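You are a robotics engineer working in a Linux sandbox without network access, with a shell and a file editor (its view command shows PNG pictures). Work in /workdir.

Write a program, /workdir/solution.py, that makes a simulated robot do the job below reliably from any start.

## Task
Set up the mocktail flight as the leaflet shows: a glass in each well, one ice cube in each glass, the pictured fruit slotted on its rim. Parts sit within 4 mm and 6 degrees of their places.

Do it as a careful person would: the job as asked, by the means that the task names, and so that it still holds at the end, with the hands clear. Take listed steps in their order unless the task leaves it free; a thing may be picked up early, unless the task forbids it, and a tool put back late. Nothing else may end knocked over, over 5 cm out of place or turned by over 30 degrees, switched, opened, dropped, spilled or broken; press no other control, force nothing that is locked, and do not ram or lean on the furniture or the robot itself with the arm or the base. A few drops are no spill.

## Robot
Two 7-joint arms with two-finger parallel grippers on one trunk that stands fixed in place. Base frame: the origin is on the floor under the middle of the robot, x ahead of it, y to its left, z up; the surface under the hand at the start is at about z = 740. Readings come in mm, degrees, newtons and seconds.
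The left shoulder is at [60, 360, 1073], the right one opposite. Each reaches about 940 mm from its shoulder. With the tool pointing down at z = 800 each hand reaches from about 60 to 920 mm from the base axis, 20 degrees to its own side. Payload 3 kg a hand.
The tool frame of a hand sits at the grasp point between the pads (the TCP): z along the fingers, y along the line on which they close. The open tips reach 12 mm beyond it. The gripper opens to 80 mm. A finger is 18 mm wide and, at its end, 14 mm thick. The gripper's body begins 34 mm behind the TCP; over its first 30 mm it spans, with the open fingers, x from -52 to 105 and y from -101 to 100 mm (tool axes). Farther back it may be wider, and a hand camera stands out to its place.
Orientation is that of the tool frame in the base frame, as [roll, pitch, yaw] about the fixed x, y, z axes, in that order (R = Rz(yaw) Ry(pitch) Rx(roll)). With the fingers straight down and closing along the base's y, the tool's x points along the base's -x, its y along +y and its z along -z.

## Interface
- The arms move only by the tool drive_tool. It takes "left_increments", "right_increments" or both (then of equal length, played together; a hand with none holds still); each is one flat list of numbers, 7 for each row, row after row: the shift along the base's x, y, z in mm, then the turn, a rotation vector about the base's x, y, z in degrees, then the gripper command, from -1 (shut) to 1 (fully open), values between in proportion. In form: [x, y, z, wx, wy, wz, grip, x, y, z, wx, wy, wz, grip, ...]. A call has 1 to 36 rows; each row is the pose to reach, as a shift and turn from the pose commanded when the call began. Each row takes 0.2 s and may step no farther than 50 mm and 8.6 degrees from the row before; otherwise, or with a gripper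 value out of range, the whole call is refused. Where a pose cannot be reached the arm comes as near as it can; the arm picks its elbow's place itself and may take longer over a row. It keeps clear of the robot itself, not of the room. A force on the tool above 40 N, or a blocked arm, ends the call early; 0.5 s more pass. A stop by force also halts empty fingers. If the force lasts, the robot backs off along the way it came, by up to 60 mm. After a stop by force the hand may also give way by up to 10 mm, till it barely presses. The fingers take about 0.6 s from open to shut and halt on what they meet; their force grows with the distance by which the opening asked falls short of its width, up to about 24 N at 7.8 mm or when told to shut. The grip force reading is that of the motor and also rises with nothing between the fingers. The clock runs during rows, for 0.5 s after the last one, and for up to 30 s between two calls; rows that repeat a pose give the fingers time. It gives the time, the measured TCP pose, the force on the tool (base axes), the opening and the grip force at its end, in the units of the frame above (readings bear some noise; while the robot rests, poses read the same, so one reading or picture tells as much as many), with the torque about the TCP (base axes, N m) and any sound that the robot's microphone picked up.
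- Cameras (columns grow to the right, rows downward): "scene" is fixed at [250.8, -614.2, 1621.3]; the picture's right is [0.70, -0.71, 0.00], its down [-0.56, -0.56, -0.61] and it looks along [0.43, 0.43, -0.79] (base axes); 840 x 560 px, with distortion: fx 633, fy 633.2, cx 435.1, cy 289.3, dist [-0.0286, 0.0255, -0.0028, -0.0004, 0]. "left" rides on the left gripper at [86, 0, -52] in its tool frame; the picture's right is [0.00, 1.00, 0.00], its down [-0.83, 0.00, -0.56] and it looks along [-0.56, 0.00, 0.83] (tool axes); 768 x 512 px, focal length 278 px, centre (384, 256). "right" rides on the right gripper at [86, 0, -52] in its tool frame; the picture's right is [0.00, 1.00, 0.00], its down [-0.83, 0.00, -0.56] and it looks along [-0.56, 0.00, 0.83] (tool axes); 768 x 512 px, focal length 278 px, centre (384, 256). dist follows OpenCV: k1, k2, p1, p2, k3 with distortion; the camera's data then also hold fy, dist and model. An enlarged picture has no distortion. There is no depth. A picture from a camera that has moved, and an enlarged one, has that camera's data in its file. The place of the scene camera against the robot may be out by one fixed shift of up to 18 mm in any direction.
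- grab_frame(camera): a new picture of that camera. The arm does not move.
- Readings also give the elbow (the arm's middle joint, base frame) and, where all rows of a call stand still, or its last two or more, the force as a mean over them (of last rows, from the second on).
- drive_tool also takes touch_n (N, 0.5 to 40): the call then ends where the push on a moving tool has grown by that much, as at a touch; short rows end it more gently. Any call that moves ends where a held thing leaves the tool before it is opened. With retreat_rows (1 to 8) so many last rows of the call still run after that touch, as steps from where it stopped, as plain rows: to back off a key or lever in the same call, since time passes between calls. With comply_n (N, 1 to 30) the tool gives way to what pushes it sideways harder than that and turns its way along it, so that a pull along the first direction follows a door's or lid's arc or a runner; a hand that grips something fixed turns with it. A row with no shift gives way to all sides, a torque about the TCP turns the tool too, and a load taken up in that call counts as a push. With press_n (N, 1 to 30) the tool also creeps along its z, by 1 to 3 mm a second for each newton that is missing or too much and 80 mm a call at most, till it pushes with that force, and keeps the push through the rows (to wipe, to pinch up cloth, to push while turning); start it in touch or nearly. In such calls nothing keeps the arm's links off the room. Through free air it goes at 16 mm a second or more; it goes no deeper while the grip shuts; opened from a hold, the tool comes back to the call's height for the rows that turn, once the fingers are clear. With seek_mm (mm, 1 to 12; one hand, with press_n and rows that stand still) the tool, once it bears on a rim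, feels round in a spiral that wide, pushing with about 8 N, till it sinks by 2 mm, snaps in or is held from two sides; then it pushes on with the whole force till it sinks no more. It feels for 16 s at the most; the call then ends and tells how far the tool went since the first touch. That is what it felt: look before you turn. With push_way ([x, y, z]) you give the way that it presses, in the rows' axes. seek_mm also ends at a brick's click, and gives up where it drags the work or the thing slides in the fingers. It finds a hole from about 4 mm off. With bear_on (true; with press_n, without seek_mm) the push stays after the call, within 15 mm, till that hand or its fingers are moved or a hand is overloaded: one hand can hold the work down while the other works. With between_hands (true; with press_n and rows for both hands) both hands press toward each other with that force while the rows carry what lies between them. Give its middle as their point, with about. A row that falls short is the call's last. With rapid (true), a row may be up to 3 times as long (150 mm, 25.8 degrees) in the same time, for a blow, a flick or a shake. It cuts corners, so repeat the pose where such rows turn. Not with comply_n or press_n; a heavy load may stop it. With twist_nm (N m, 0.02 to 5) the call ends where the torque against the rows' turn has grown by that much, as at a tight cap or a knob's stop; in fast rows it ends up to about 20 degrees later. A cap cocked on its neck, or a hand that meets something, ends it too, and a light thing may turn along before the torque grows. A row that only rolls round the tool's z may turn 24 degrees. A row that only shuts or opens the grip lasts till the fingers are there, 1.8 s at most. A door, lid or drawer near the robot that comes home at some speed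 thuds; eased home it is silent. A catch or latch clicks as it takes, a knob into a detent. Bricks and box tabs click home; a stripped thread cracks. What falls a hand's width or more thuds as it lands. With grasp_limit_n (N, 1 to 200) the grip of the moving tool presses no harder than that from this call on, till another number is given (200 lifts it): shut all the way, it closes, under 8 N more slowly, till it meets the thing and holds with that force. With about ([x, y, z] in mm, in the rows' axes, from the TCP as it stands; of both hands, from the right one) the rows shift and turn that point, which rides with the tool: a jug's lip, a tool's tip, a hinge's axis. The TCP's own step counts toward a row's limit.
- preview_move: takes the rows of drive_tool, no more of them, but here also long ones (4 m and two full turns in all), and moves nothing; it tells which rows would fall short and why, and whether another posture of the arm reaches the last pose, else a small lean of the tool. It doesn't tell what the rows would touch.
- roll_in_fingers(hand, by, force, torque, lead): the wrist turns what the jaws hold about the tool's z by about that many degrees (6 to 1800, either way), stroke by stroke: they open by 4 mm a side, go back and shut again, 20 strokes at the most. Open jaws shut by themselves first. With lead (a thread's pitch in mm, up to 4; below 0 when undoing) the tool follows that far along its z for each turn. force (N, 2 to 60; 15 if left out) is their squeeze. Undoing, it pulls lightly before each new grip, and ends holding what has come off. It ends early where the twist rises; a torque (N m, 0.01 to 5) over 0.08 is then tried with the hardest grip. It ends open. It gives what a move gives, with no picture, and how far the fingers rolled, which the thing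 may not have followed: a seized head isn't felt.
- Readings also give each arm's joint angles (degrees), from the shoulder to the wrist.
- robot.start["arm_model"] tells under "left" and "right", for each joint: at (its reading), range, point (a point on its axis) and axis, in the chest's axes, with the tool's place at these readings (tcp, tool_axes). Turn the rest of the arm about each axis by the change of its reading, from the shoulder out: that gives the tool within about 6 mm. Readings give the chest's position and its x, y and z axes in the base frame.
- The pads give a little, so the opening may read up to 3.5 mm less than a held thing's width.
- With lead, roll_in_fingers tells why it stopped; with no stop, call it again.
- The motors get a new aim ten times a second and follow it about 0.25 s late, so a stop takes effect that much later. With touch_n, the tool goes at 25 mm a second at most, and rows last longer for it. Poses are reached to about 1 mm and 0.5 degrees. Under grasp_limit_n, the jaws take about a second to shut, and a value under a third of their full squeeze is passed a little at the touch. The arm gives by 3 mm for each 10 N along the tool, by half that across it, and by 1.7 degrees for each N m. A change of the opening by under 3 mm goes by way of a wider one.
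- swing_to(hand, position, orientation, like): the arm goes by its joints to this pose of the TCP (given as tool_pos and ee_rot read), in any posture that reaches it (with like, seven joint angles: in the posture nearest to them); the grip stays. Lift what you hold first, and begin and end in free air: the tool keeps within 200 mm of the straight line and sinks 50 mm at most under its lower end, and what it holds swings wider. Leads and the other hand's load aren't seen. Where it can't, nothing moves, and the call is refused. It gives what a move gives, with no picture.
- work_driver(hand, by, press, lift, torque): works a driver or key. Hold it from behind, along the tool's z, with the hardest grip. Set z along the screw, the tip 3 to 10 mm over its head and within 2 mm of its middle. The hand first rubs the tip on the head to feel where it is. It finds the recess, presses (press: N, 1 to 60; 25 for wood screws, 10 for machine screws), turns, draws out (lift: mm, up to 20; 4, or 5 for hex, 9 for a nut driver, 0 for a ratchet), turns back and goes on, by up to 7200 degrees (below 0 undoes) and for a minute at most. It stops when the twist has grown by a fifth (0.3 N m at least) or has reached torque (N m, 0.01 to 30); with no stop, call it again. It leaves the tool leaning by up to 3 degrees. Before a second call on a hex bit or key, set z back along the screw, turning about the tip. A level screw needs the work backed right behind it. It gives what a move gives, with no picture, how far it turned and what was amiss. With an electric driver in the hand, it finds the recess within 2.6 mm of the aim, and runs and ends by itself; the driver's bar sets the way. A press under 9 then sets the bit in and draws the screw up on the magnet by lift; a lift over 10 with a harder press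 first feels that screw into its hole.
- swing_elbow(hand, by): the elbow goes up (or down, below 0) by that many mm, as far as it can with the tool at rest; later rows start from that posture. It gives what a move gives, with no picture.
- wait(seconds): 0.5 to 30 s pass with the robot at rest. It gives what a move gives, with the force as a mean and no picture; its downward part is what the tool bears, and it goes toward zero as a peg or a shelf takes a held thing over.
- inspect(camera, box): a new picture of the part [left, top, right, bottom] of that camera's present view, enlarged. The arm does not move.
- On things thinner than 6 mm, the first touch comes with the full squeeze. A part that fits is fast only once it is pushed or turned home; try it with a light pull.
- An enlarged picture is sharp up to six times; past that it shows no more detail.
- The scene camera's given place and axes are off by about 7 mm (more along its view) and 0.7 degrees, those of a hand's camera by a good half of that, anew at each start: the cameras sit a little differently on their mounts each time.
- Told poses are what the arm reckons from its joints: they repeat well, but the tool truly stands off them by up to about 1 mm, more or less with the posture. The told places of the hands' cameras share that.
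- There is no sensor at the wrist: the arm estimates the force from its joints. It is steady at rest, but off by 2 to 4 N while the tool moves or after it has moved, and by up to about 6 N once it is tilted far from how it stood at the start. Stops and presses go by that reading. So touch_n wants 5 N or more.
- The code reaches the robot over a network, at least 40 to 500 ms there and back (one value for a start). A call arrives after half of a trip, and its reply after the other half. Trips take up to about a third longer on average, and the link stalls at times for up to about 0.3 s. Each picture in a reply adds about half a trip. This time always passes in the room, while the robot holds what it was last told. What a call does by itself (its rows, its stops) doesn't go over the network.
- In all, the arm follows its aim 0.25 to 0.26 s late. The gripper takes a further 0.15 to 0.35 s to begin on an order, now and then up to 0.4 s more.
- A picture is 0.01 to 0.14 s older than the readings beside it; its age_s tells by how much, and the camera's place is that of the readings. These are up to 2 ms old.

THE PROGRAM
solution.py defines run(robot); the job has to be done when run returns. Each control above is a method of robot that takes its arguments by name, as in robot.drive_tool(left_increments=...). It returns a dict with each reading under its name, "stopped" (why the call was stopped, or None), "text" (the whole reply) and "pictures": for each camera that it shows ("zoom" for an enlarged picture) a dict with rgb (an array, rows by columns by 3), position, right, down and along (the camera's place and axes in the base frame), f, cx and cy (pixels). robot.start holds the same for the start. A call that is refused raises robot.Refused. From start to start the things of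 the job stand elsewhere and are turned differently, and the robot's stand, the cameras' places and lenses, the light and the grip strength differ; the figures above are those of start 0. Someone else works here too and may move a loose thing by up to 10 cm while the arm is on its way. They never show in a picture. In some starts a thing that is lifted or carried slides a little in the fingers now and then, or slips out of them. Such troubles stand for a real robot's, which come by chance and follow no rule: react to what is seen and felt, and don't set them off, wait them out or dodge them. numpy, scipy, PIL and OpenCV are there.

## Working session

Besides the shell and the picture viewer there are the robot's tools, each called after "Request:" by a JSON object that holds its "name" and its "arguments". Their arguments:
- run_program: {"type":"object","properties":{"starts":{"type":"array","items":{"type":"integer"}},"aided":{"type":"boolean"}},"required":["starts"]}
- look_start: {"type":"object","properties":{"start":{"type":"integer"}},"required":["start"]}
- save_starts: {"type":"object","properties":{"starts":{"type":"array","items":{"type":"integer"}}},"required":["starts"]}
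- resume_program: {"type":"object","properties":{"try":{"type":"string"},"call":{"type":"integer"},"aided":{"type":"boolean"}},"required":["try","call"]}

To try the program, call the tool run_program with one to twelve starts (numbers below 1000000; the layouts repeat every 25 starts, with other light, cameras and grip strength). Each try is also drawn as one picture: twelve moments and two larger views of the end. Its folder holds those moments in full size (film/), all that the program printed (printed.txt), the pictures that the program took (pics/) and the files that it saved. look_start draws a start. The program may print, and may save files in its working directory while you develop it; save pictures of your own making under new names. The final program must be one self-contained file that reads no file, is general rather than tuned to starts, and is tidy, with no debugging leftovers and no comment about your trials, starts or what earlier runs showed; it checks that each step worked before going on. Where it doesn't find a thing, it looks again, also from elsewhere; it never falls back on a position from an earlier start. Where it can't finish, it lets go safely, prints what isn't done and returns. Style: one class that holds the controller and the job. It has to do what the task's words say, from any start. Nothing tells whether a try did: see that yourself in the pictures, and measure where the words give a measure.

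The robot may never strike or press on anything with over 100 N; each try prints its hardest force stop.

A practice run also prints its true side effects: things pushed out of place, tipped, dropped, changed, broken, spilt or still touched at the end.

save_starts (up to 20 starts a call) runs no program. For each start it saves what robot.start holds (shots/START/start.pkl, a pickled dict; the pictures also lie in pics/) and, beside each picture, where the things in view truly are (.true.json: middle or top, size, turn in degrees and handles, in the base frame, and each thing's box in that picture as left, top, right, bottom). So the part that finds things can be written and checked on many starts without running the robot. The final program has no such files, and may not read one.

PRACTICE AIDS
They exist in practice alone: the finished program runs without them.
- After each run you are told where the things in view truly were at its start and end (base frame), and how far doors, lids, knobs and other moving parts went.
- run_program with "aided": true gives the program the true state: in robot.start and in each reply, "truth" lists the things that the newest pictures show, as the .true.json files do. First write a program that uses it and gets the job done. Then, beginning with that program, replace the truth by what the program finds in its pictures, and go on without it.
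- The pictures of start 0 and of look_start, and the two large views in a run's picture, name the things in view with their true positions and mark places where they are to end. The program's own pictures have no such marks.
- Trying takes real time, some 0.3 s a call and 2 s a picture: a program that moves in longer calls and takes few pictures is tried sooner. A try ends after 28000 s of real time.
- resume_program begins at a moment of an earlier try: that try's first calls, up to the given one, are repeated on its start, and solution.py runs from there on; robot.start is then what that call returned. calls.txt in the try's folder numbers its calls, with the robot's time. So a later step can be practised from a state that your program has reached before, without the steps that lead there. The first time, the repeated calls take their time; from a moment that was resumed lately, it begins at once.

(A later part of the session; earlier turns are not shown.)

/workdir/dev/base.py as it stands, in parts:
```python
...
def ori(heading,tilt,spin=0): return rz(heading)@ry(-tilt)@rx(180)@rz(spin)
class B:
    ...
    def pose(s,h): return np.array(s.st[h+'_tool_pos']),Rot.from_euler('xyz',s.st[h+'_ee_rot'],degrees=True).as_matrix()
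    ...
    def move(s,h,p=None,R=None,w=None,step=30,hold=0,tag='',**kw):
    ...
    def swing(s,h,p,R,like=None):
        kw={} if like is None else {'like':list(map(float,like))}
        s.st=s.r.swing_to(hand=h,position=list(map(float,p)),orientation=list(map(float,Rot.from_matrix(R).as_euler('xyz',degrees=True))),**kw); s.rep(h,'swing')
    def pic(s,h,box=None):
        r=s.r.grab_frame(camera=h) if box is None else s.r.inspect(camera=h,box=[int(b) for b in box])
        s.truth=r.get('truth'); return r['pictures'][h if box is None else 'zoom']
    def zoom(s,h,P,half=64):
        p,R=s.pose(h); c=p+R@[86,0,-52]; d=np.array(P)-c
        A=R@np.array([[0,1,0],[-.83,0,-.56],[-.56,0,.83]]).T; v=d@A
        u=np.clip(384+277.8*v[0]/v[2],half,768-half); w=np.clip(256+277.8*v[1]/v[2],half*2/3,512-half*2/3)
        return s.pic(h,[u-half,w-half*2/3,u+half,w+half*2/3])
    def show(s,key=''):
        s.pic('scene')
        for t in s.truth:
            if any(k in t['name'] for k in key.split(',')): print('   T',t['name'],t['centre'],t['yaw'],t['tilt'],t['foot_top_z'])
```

View /workdir/tmp/a.png

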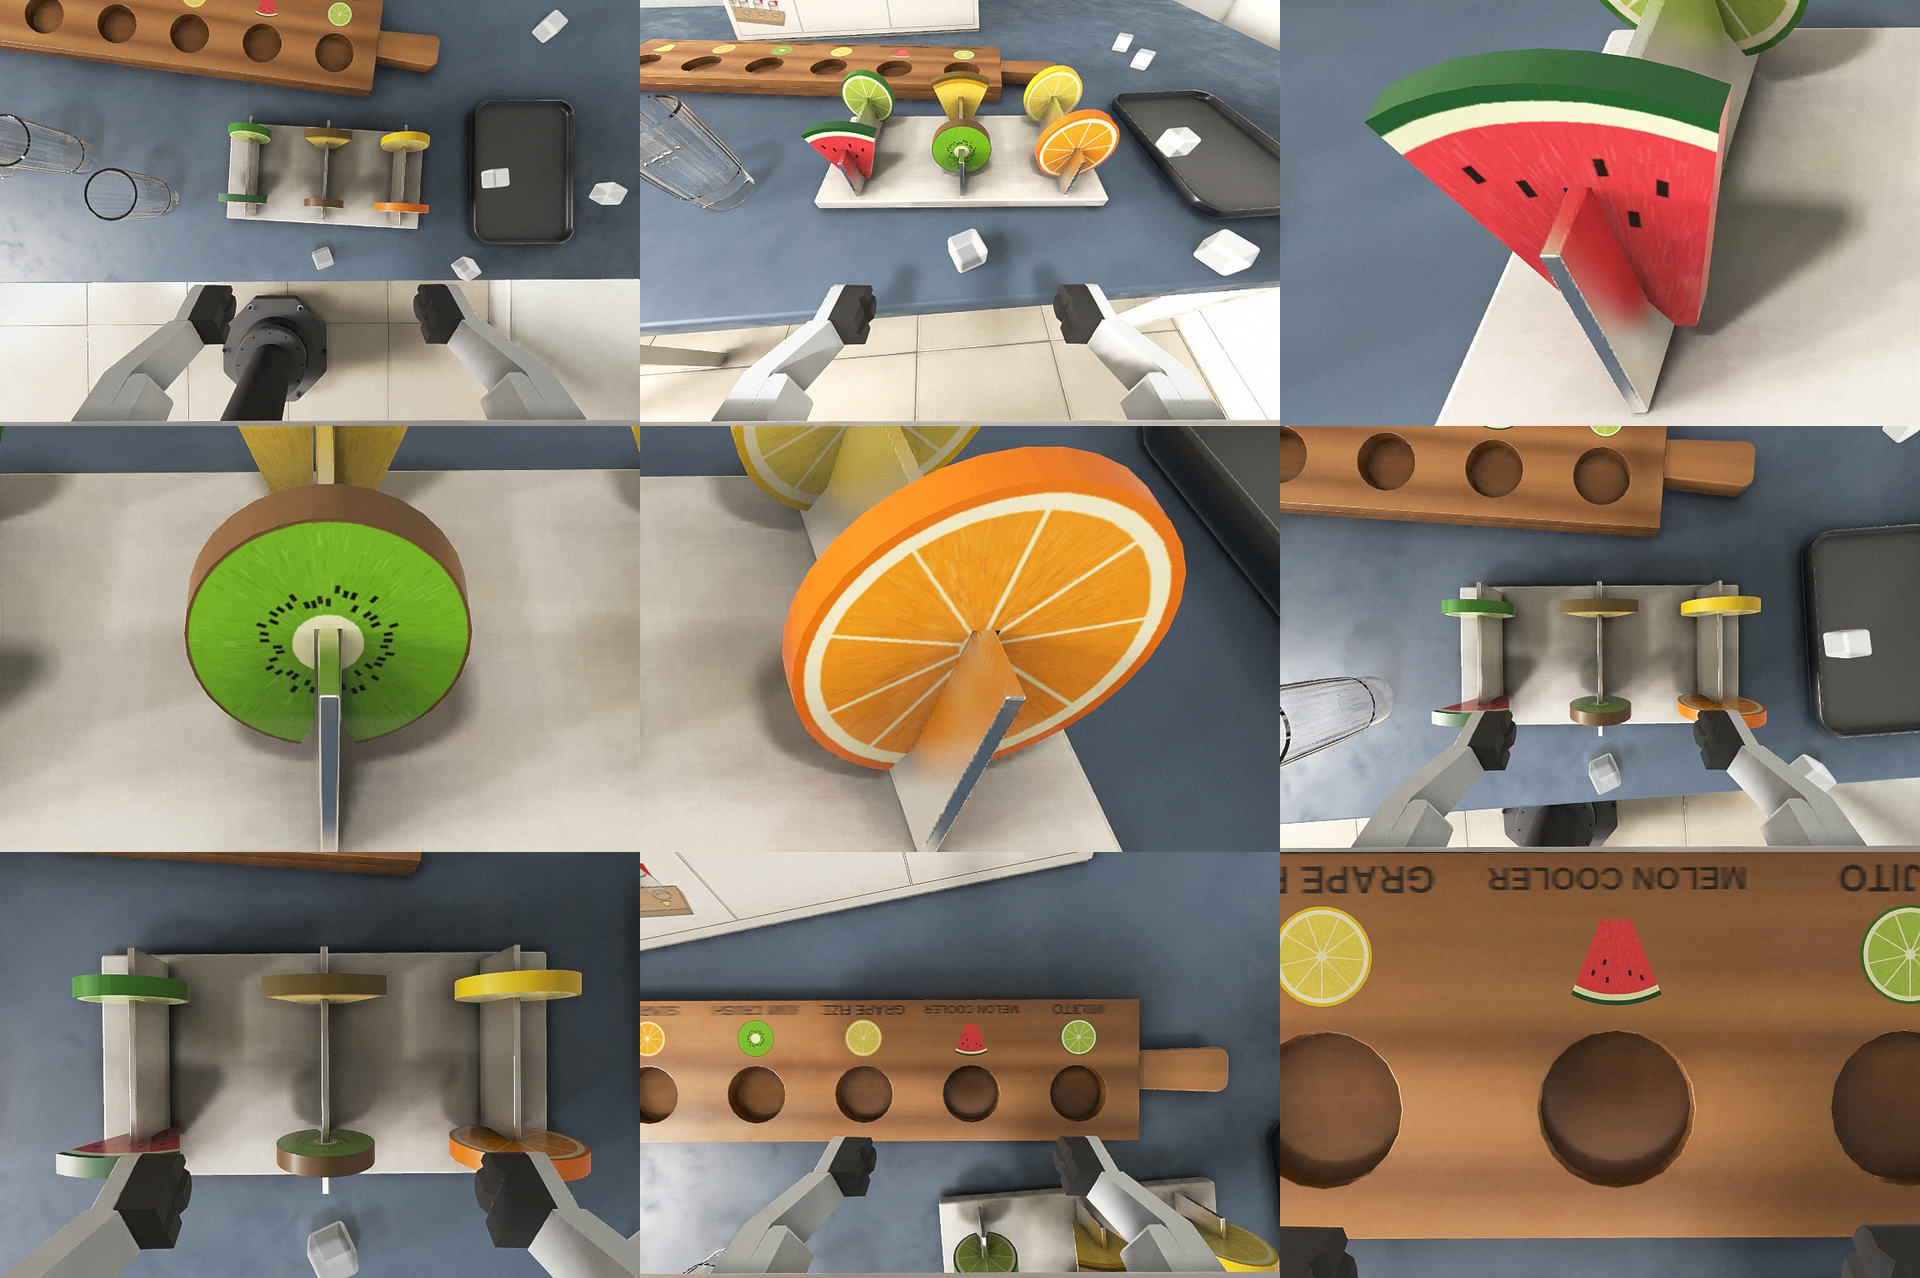

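View /workdir/tmp/b.png

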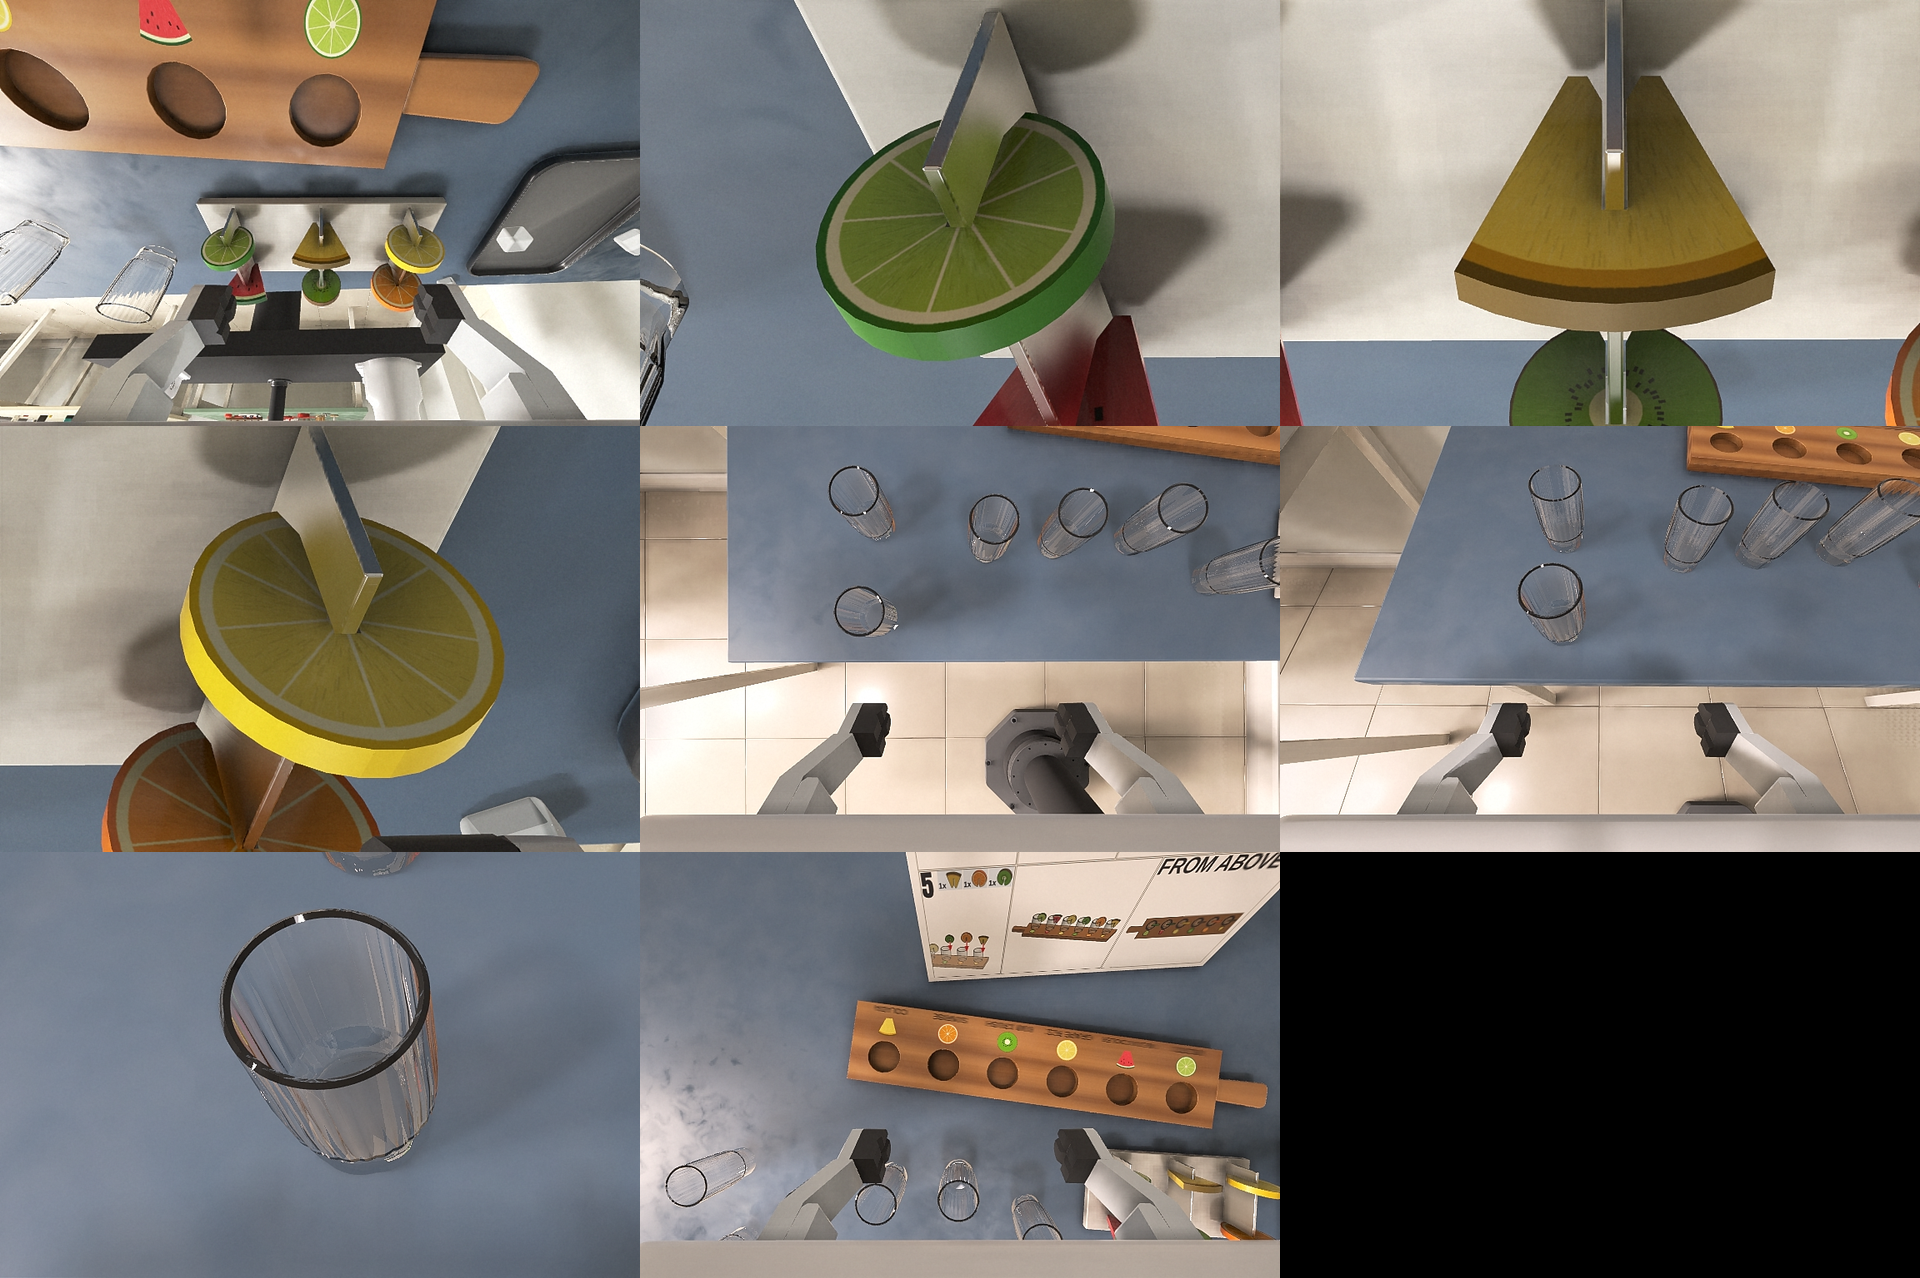

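```bash
cd /workdir; cat > dev/util.py <<'E'
import json,numpy as np,cv2
from PIL import Image
def load(f):
    f=f.replace('.png','')
    d=json.load(open(f+'.json')); d={k:(np.array(v) if isinstance(v,list) else v) for k,v in d.items()}
    d['rgb']=np.array(Image.open(f+'.png').convert('RGB')); return d
def proj(p,X):
    v=(np.asarray(X)-p['position'])@np.array([p['right'],p['down'],p['along']]).T
    return np.stack([p['cx']+p['f']*v[...,0]/v[...,2],p['cy']+p['f']*v[...,1]/v[...,2]],-1)
def rect(p,o,a,b,ra,rb,s,grid=10):
    A,Bb=np.meshgrid(np.arange(ra[0],ra[1],1/s),np.arange(rb[0],rb[1],1/s))
    uv=proj(p,np.array(o)+A[...,None]*np.array(a)+Bb[...,None]*np.array(b)).astype(np.float32)
    im=cv2.remap(p['rgb'],uv[...,0],uv[...,1],cv2.INTER_CUBIC)
    if grid:
        g=im.copy()
        for x in range(int(np.ceil(ra[0]/grid)*grid),int(ra[1]),grid):
            cv2.line(g,(int((x-ra[0])*s),0),(int((x-ra[0])*s),9999),(0,255,255),1)
            if x%(2*grid)==0: cv2.putText(im,str(x),(int((x-ra[0])*s),12),0,.4,(255,255,255))
        for x in range(int(np.ceil(rb[0]/grid)*grid),int(rb[1]),grid):
            cv2.line(g,(0,int((x-rb[0])*s)),(9999,int((x-rb[0])*s)),(0,255,255),1); cv2.putText(im,str(x),(0,int((x-rb[0])*s)),0,.4,(255,255,255))
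        im=(im*.75+g*.25).astype(np.uint8)
    return im
def save(im,f): Image.fromarray(im).save(f)
E
python3 - <<'E'
import sys; sys.path.insert(0,'dev')
from util import *
d='runs/005_start0/pics/'
y=np.radians(82); a=[np.cos(y),np.sin(y),0]; b=[np.sin(y),-np.cos(y),0]
save(np.vstack([rect(load(d+f),[838,-40,760],a,b,(-320,320),(-70,70),3) for f in ('015_right','033_left')]),'tmp/a.png')
y=np.radians(-94); a=np.array([np.cos(y),np.sin(y),0]); n=np.array([-np.sin(y),np.cos(y),0])
ims=[rect(load(d+f),np.array(c)+s*4*n,a,[0,0,-1],(-35,35),(-35,35),8,5) for f,c,s in (('006_zoom',[616,-119,785],-1),('007_zoom',[611,-203,785],-1),('008_zoom',[606,-288,785],-1),('020_zoom',[688,-123,785],1),('021_zoom',[682.5,-208,785],1),('022_zoom',[677,-293,785],1))]
save(np.vstack([np.hstack(ims[:3]),np.hstack(ims[3:])]),'tmp/b.png')
print(json.load(open(d+'006_zoom.json')),load(d+'006_zoom')['rgb'].shape)
E
```

```text
{'position': [472.4, -192.4, 899.1], 'right': [-0.0679, -0.9977, -0.0014], 'down': [-0.8113, 0.056, -0.5819], 'along': [0.5807, -0.0383, -0.8132], 'f': 1333.3, 'cx': 1022.4, 'cy': 592.0, 'age_s': 0.097} (512, 768, 3)
```

View /workdir/tmp/a.png

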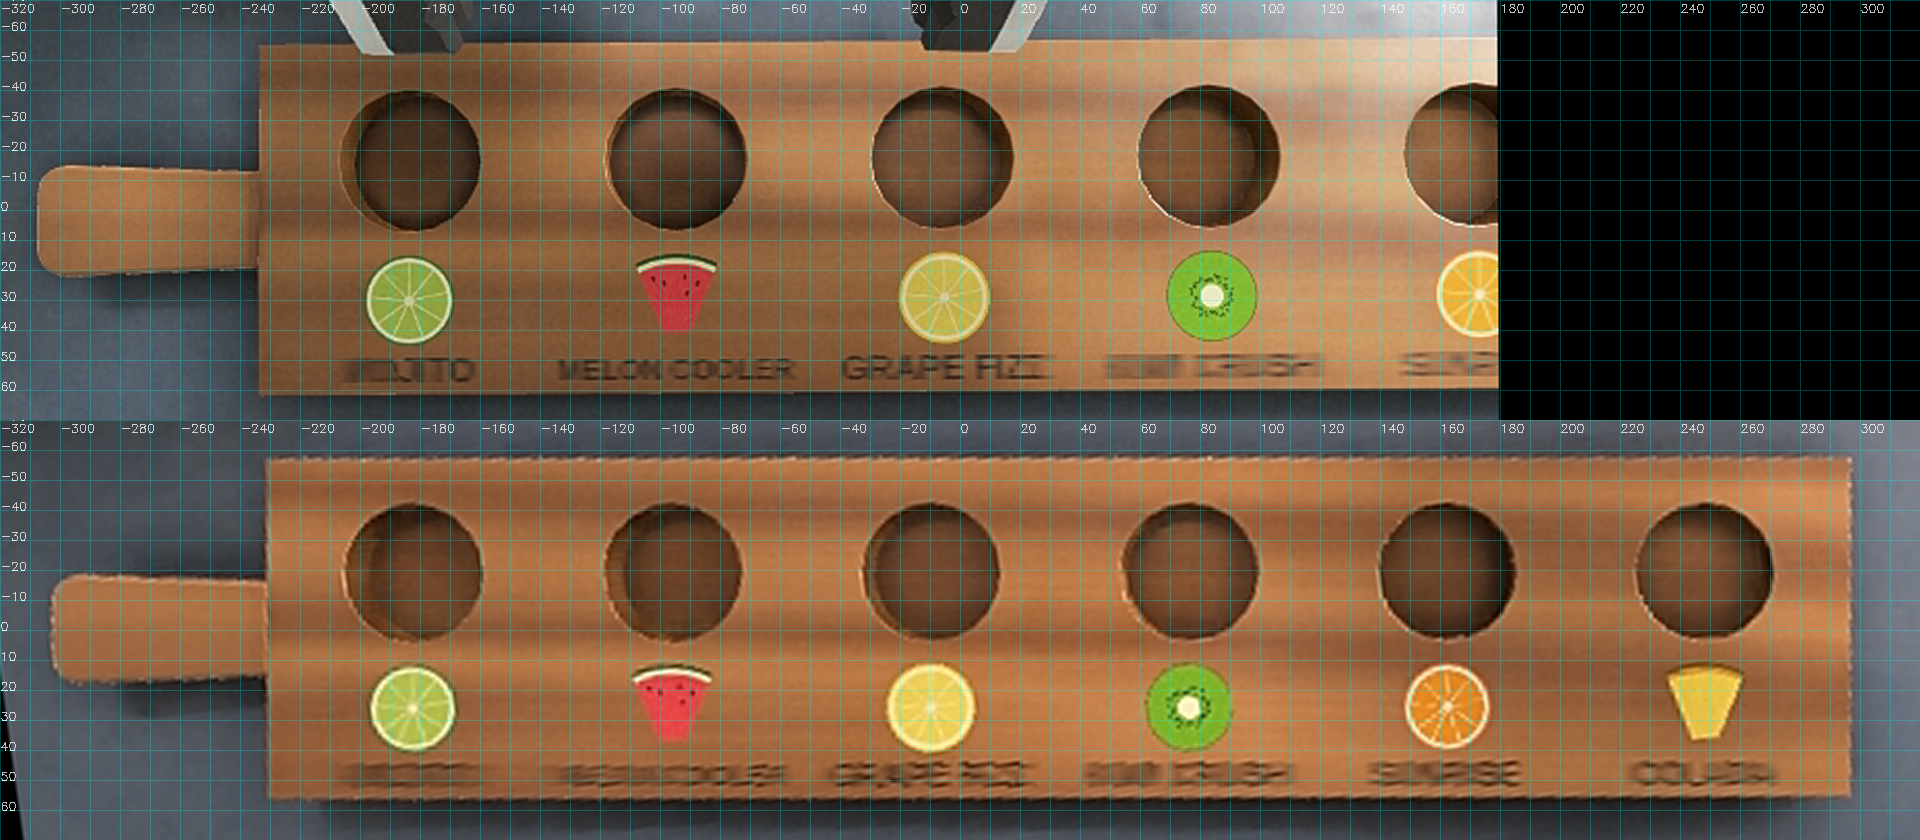

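View /workdir/tmp/b.png

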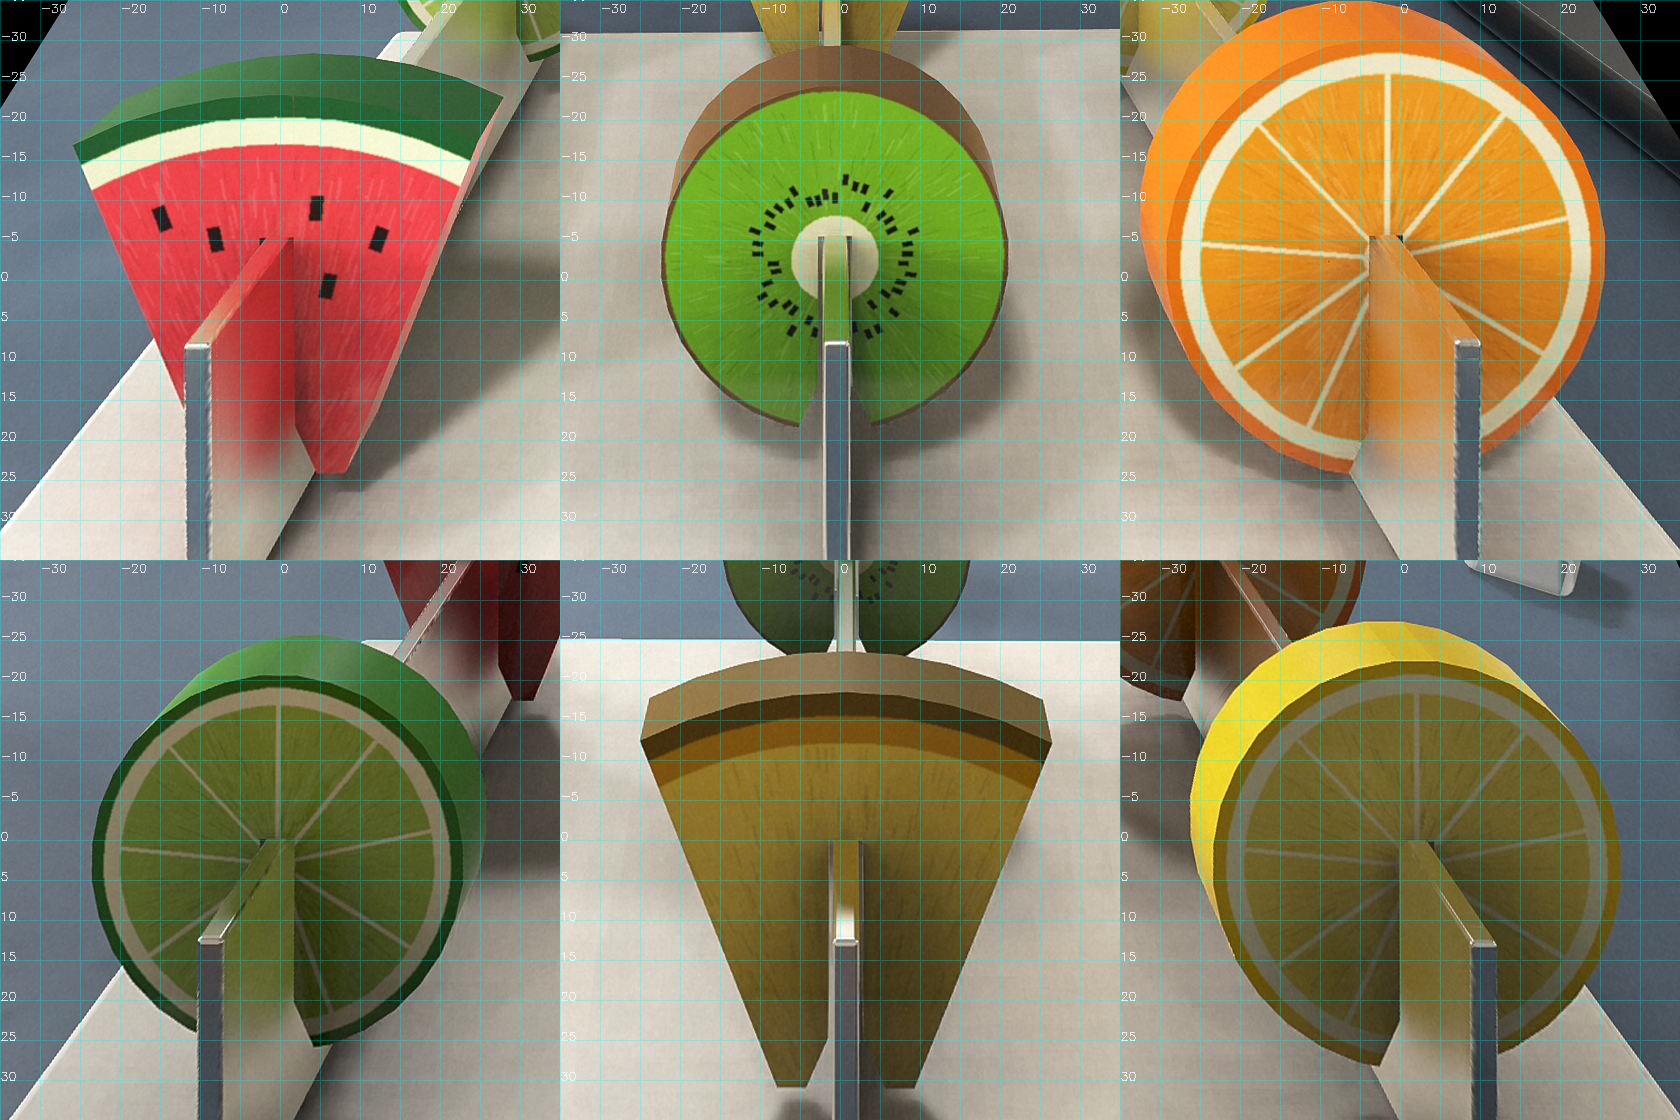

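```bash
cd /workdir; cat > dev/e2.py <<'E'
def run(robot):
    b=B(robot); h='right'
    b.swing(h,[620,-200,950],ori(0,37),[15,20,0,120,0,10,-180])
    y=np.radians(82); a=np.array([np.cos(y),np.sin(y),0]); n=np.array([-np.sin(y),np.cos(y),0])
    well=lambda i,z,da=0: np.array([838,-40,z])+(37.5-220+88*i+da)*a+20*n
    up=lambda p,d: np.array(p,float)+[0,0,d]
    def pick(p,R,w,f):
        b.move(h,[p[0],p[1],900],R,w); b.move(h,up(p,35),R,hold=1); b.pic(h); b.move(h,p,R,step=10); b.move(h,p,R)
        b.move(h,w=0,hold=5,grasp_limit_n=f,tag='grip'); b.pic(h); b.move(h,up(p,40),R,step=8);  b.move(h,[p[0],p[1],900],R); b.zoom(h,b.pose(h)[0],130)
    for g,i in (([621,5,811],1),([674,108,811],0)):
        pick(g,ori(25,37),70,10); b.show('glass')
        R=ori(5,37)
        b.move(h,up(g,110)); b.move(h,well(i,921),R); b.move(h,well(i,838),R); b.move(h,well(i,836),R);b.zoom(h,well(i,800),130)
        b.move(h,well(i,810),R,touch_n=6,tag='down'); b.show('glass')
        b.move(h,w=66,hold=3); b.move(h,well(i,900),R); b.pic(h); b.show('glass,board')
    for c,yaw,i in (([544,-202,758],21,1),([642,-416,762],4,0)):
        pick(c,ori(yaw,37),40,6); b.show('cube')
        R=ori(-8,37)
        b.move(h,well(i,900),R); b.move(h,well(i,846),R); b.move(h,well(i,843),R); b.zoom(h,well(i,820),130)
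        b.move(h,w=32,hold=3);  b.move(h,well(i,900,0)+[-40,0,0],R); b.zoom(h,well(i,800),100); b.show('cube')
    for c,w,dz,i in (([616,-119,804],51,2,1),([688,-123,791],46,10,0)):
        pick(c,ori(-4,37),w+14,5); b.show('lime,water')
        R=ori(-8,37); z=c[2]-788+825
        b.move(h,well(i,900,24),R); b.move(h,well(i,z+38,24),R); b.move(h,well(i,z+35,24),R); b.zoom(h,well(i,840,24),130); b.show('lime,water')
        b.move(h,well(i,z+dz,24),R,touch_n=6,tag='down');b.zoom(h,well(i,825,24),130); b.show('lime,water')
        b.move(h,w=w+6,hold=3);  b.move(h,well(i,900,24),R,step=10); b.zoom(h,well(i,820),130); b.show('lime,water,glass,board')
E
cat dev/base.py dev/e2.py > solution.py
```

```text
(no output)
```

Request:
{"name": "run_program", "arguments": {"starts": [0], "aided": true}}

```text
start 0: the program ran to its end; ended at 157 s after 129 calls; force stops 0; side effects: none; picture: runs/006_start0/film.png
truly, at the start (base frame, mm): flight board middle [838.0, -40.0, 750.0], turned 82.0 degrees; tasting glass middle [663.0, 301.0, 777.0], turned -66.0 degrees; small ice cube middle [894.0, -488.0, 750.0], turned 145.0 degrees; lime wheel middle [688.0, -123.0, 785.0], turned -94.0 degrees; tasting glass middle [674.0, 108.0, 777.0], turned 98.0 degrees; small ice cube middle [831.0, -488.0, 750.0], turned 46.0 degrees; watermelon wedge middle [616.0, -119.0, 782.0], turned -94.0 degrees; tasting glass middle [570.0, 438.0, 777.0], turned -34.0 degrees; small ice cube middle [544.0, -202.0, 750.0], turned 111.0 degrees; lemon wheel middle [677.0, -293.0, 785.0], turned -94.0 degrees; tasting glass middle [670.0, 210.0, 777.0], turned 64.0 degrees; small ice cube middle [642.0, -416.0, 754.0], turned 94.0 degrees; kiwi slice middle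 [611.0, -203.0, 785.0], turned -94.0 degrees; tasting glass middle [621.0, 5.0, 777.0], turned -15.0 degrees; small ice cube middle [622.0, -561.0, 750.0], turned -29.0 degrees; orange wheel middle [606.0, -288.0, 785.0], turned -94.0 degrees
truly, at the end (base frame, mm): flight board middle [838.0, -40.0, 750.0], turned 82.0 degrees; tasting glass middle [663.0, 301.0, 777.0], turned -66.0 degrees; small ice cube middle [894.0, -488.0, 750.0], turned 145.0 degrees; lime wheel middle [796.0, -196.0, 824.0], turned -98.0 degrees; tasting glass middle [792.0, -219.0, 789.0], turned 77.0 degrees; small ice cube middle [831.0, -488.0, 750.0], turned 46.0 degrees; watermelon wedge middle [809.0, -108.0, 821.0], turned -98.0 degrees; tasting glass middle [570.0, 438.0, 777.0], turned -34.0 degrees; small ice cube middle [544.0, -202.0, 750.0], turned 111.0 degrees; lemon wheel middle [677.0, -293.0, 785.0], turned -94.0 degrees; tasting glass middle [670.0, 210.0, 777.0], turned 64.0 degrees; small ice cube middle [793.0, -218.0, 773.0], turned 67.0 degrees; kiwi slice middle [611.0, -204.0, 785.0], turned -94.0 degrees; tasting glass middle [806.0, -131.0, 789.0], turned -33.0 degrees; small ice cube middle [622.0, -561.0, 750.0], turned -29.0 degrees; orange wheel middle [605.0, -288.0, 785.0], turned -94.0 degrees
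 -156.8] None []
 137.5 right [688.1, -122.9, 791.5] [179.9, -37.1, -4.0] F [1.4, 2.1, 0.4] w 59.6 0.1 q [52.9, 49.2, -28.4, 116.1, 17.2, -10.8, -154.9] None []
 138.4 right [687.9, -122.9, 790.7] [-180.0, -37.1, -3.9] F [1.2, 2.0, 0.3] w 59.6 0.1 q [52.8, 49.3, -28.3, 116.1, 17.2, -10.8, -154.8] None []
grip 141.7 right [687.9, -122.5, 790.8] [-180.0, -37.1, -3.9] F [1.1, 2.0, 0.0] w 44.4 4.5 q [52.8, 49.3, -28.3, 116.0, 17.2, -10.8, -154.8] None []
 144.0 right [687.8, -122.8, 830.8] [179.9, -37.0, -4.4] F [1.4, 1.5, -0.4] w 44.4 4.7 q [56.1, 44.3, -32.1, 118.6, 16.3, -7.4, -154.6] None []
 145.3 right [688.1, -123.4, 900.2] [-179.7, -36.7, -4.0] F [1.2, 1.6, 1.0] w 44.4 4.8 q [62.8, 36.4, -39.0, 120.9, 21.7, -0.7, -162.2] None []
   T lime wheel [688.0, -125.0, 895.0] -94.0 1 [872.0, 917.0]
   T watermelon wedge [808.0, -108.0, 821.0] -99.0 0 [797.0, 845.0]
 147.7 right [796.5, -194.5, 900.2] [179.8, -36.9, -7.7] F [0.5, 0.5, 0.2] w 44.4 4.7 q [43.9, 45.0, -32.2, 101.7, 21.2, 6.4, -166.3] None []
 148.8 right [796.4, -193.8, 865.5] [-179.6, -37.3, -8.6] F [0.7, 2.0, 0.7] w 44.4 4.5 q [41.9, 48.6, -29.5, 100.7, 21.4, 2.9, -165.1] None []
 149.8 right [795.5, -194.5, 863.0] [179.9, -37.0, -7.7] F [0.1, 1.0, 0.3] w 44.4 4.5 q [41.5, 48.6, -29.2, 100.8, 21.1, 3.0, -165.6] None []
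   T lime wheel [795.0, -196.0, 857.0] -98.0 0 [835.0, 880.0]
   T watermelon wedge [808.0, -108.0, 821.0] -99.0 0 [797.0, 845.0]
down 152.2 right [796.1, -193.5, 838.6] [179.9, -37.0, -7.7] F [0.4, 2.3, 0.2] w 44.4 4.8 q [40.1, 51.4, -27.5, 99.4, 20.8, 1.2, -164.8] None []
   T lime wheel [796.0, -196.0, 833.0] -98.0 0 [810.0, 856.0]
   T watermelon wedge [808.0, -108.0, 821.0] -99.0 0 [797.0, 845.0]
 154.6 right [795.9, -193.9, 838.0] [179.9, -37.0, -7.8] F [1.0, 1.8, 1.4] w 51.2 0.0 q [40.0, 51.4, -27.4, 99.4, 20.7, 1.2, -164.8] None []
 156.7 right [796.6, -194.3, 899.6] [179.9, -37.0, -8.2] F [1.0, 1.1, 0.6] w 51.6 0.1 q [44.3, 45.2, -32.6, 101.7, 20.8, 6.5, -165.3] None []
   T flight board [838.0, -40.0, 750.0] 82.0 0 [740.0, 761.0]
   T tasting glass [663.0, 301.0, 777.0] -66.0 0 [740.0, 815.0]
   T lime wheel [796.0, -196.0, 824.0] -98.0 0 [802.0, 847.0]
   T tasting glass [792.0, -219.0, 789.0] 77.0 0 [752.0, 827.0]
   T watermelon wedge [809.0, -108.0, 821.0] -98.0 0 [797.0, 845.0]
   T tasting glass [570.0, 438.0, 777.0] -34.0 0 [740.0, 815.0]
   T tasting glass [670.0, 210.0, 777.0] 64.0 0 [740.0, 815.0]
   T tasting glass [806.0, -131.0, 789.0] -33.0 0 [752.0, 827.0]
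```

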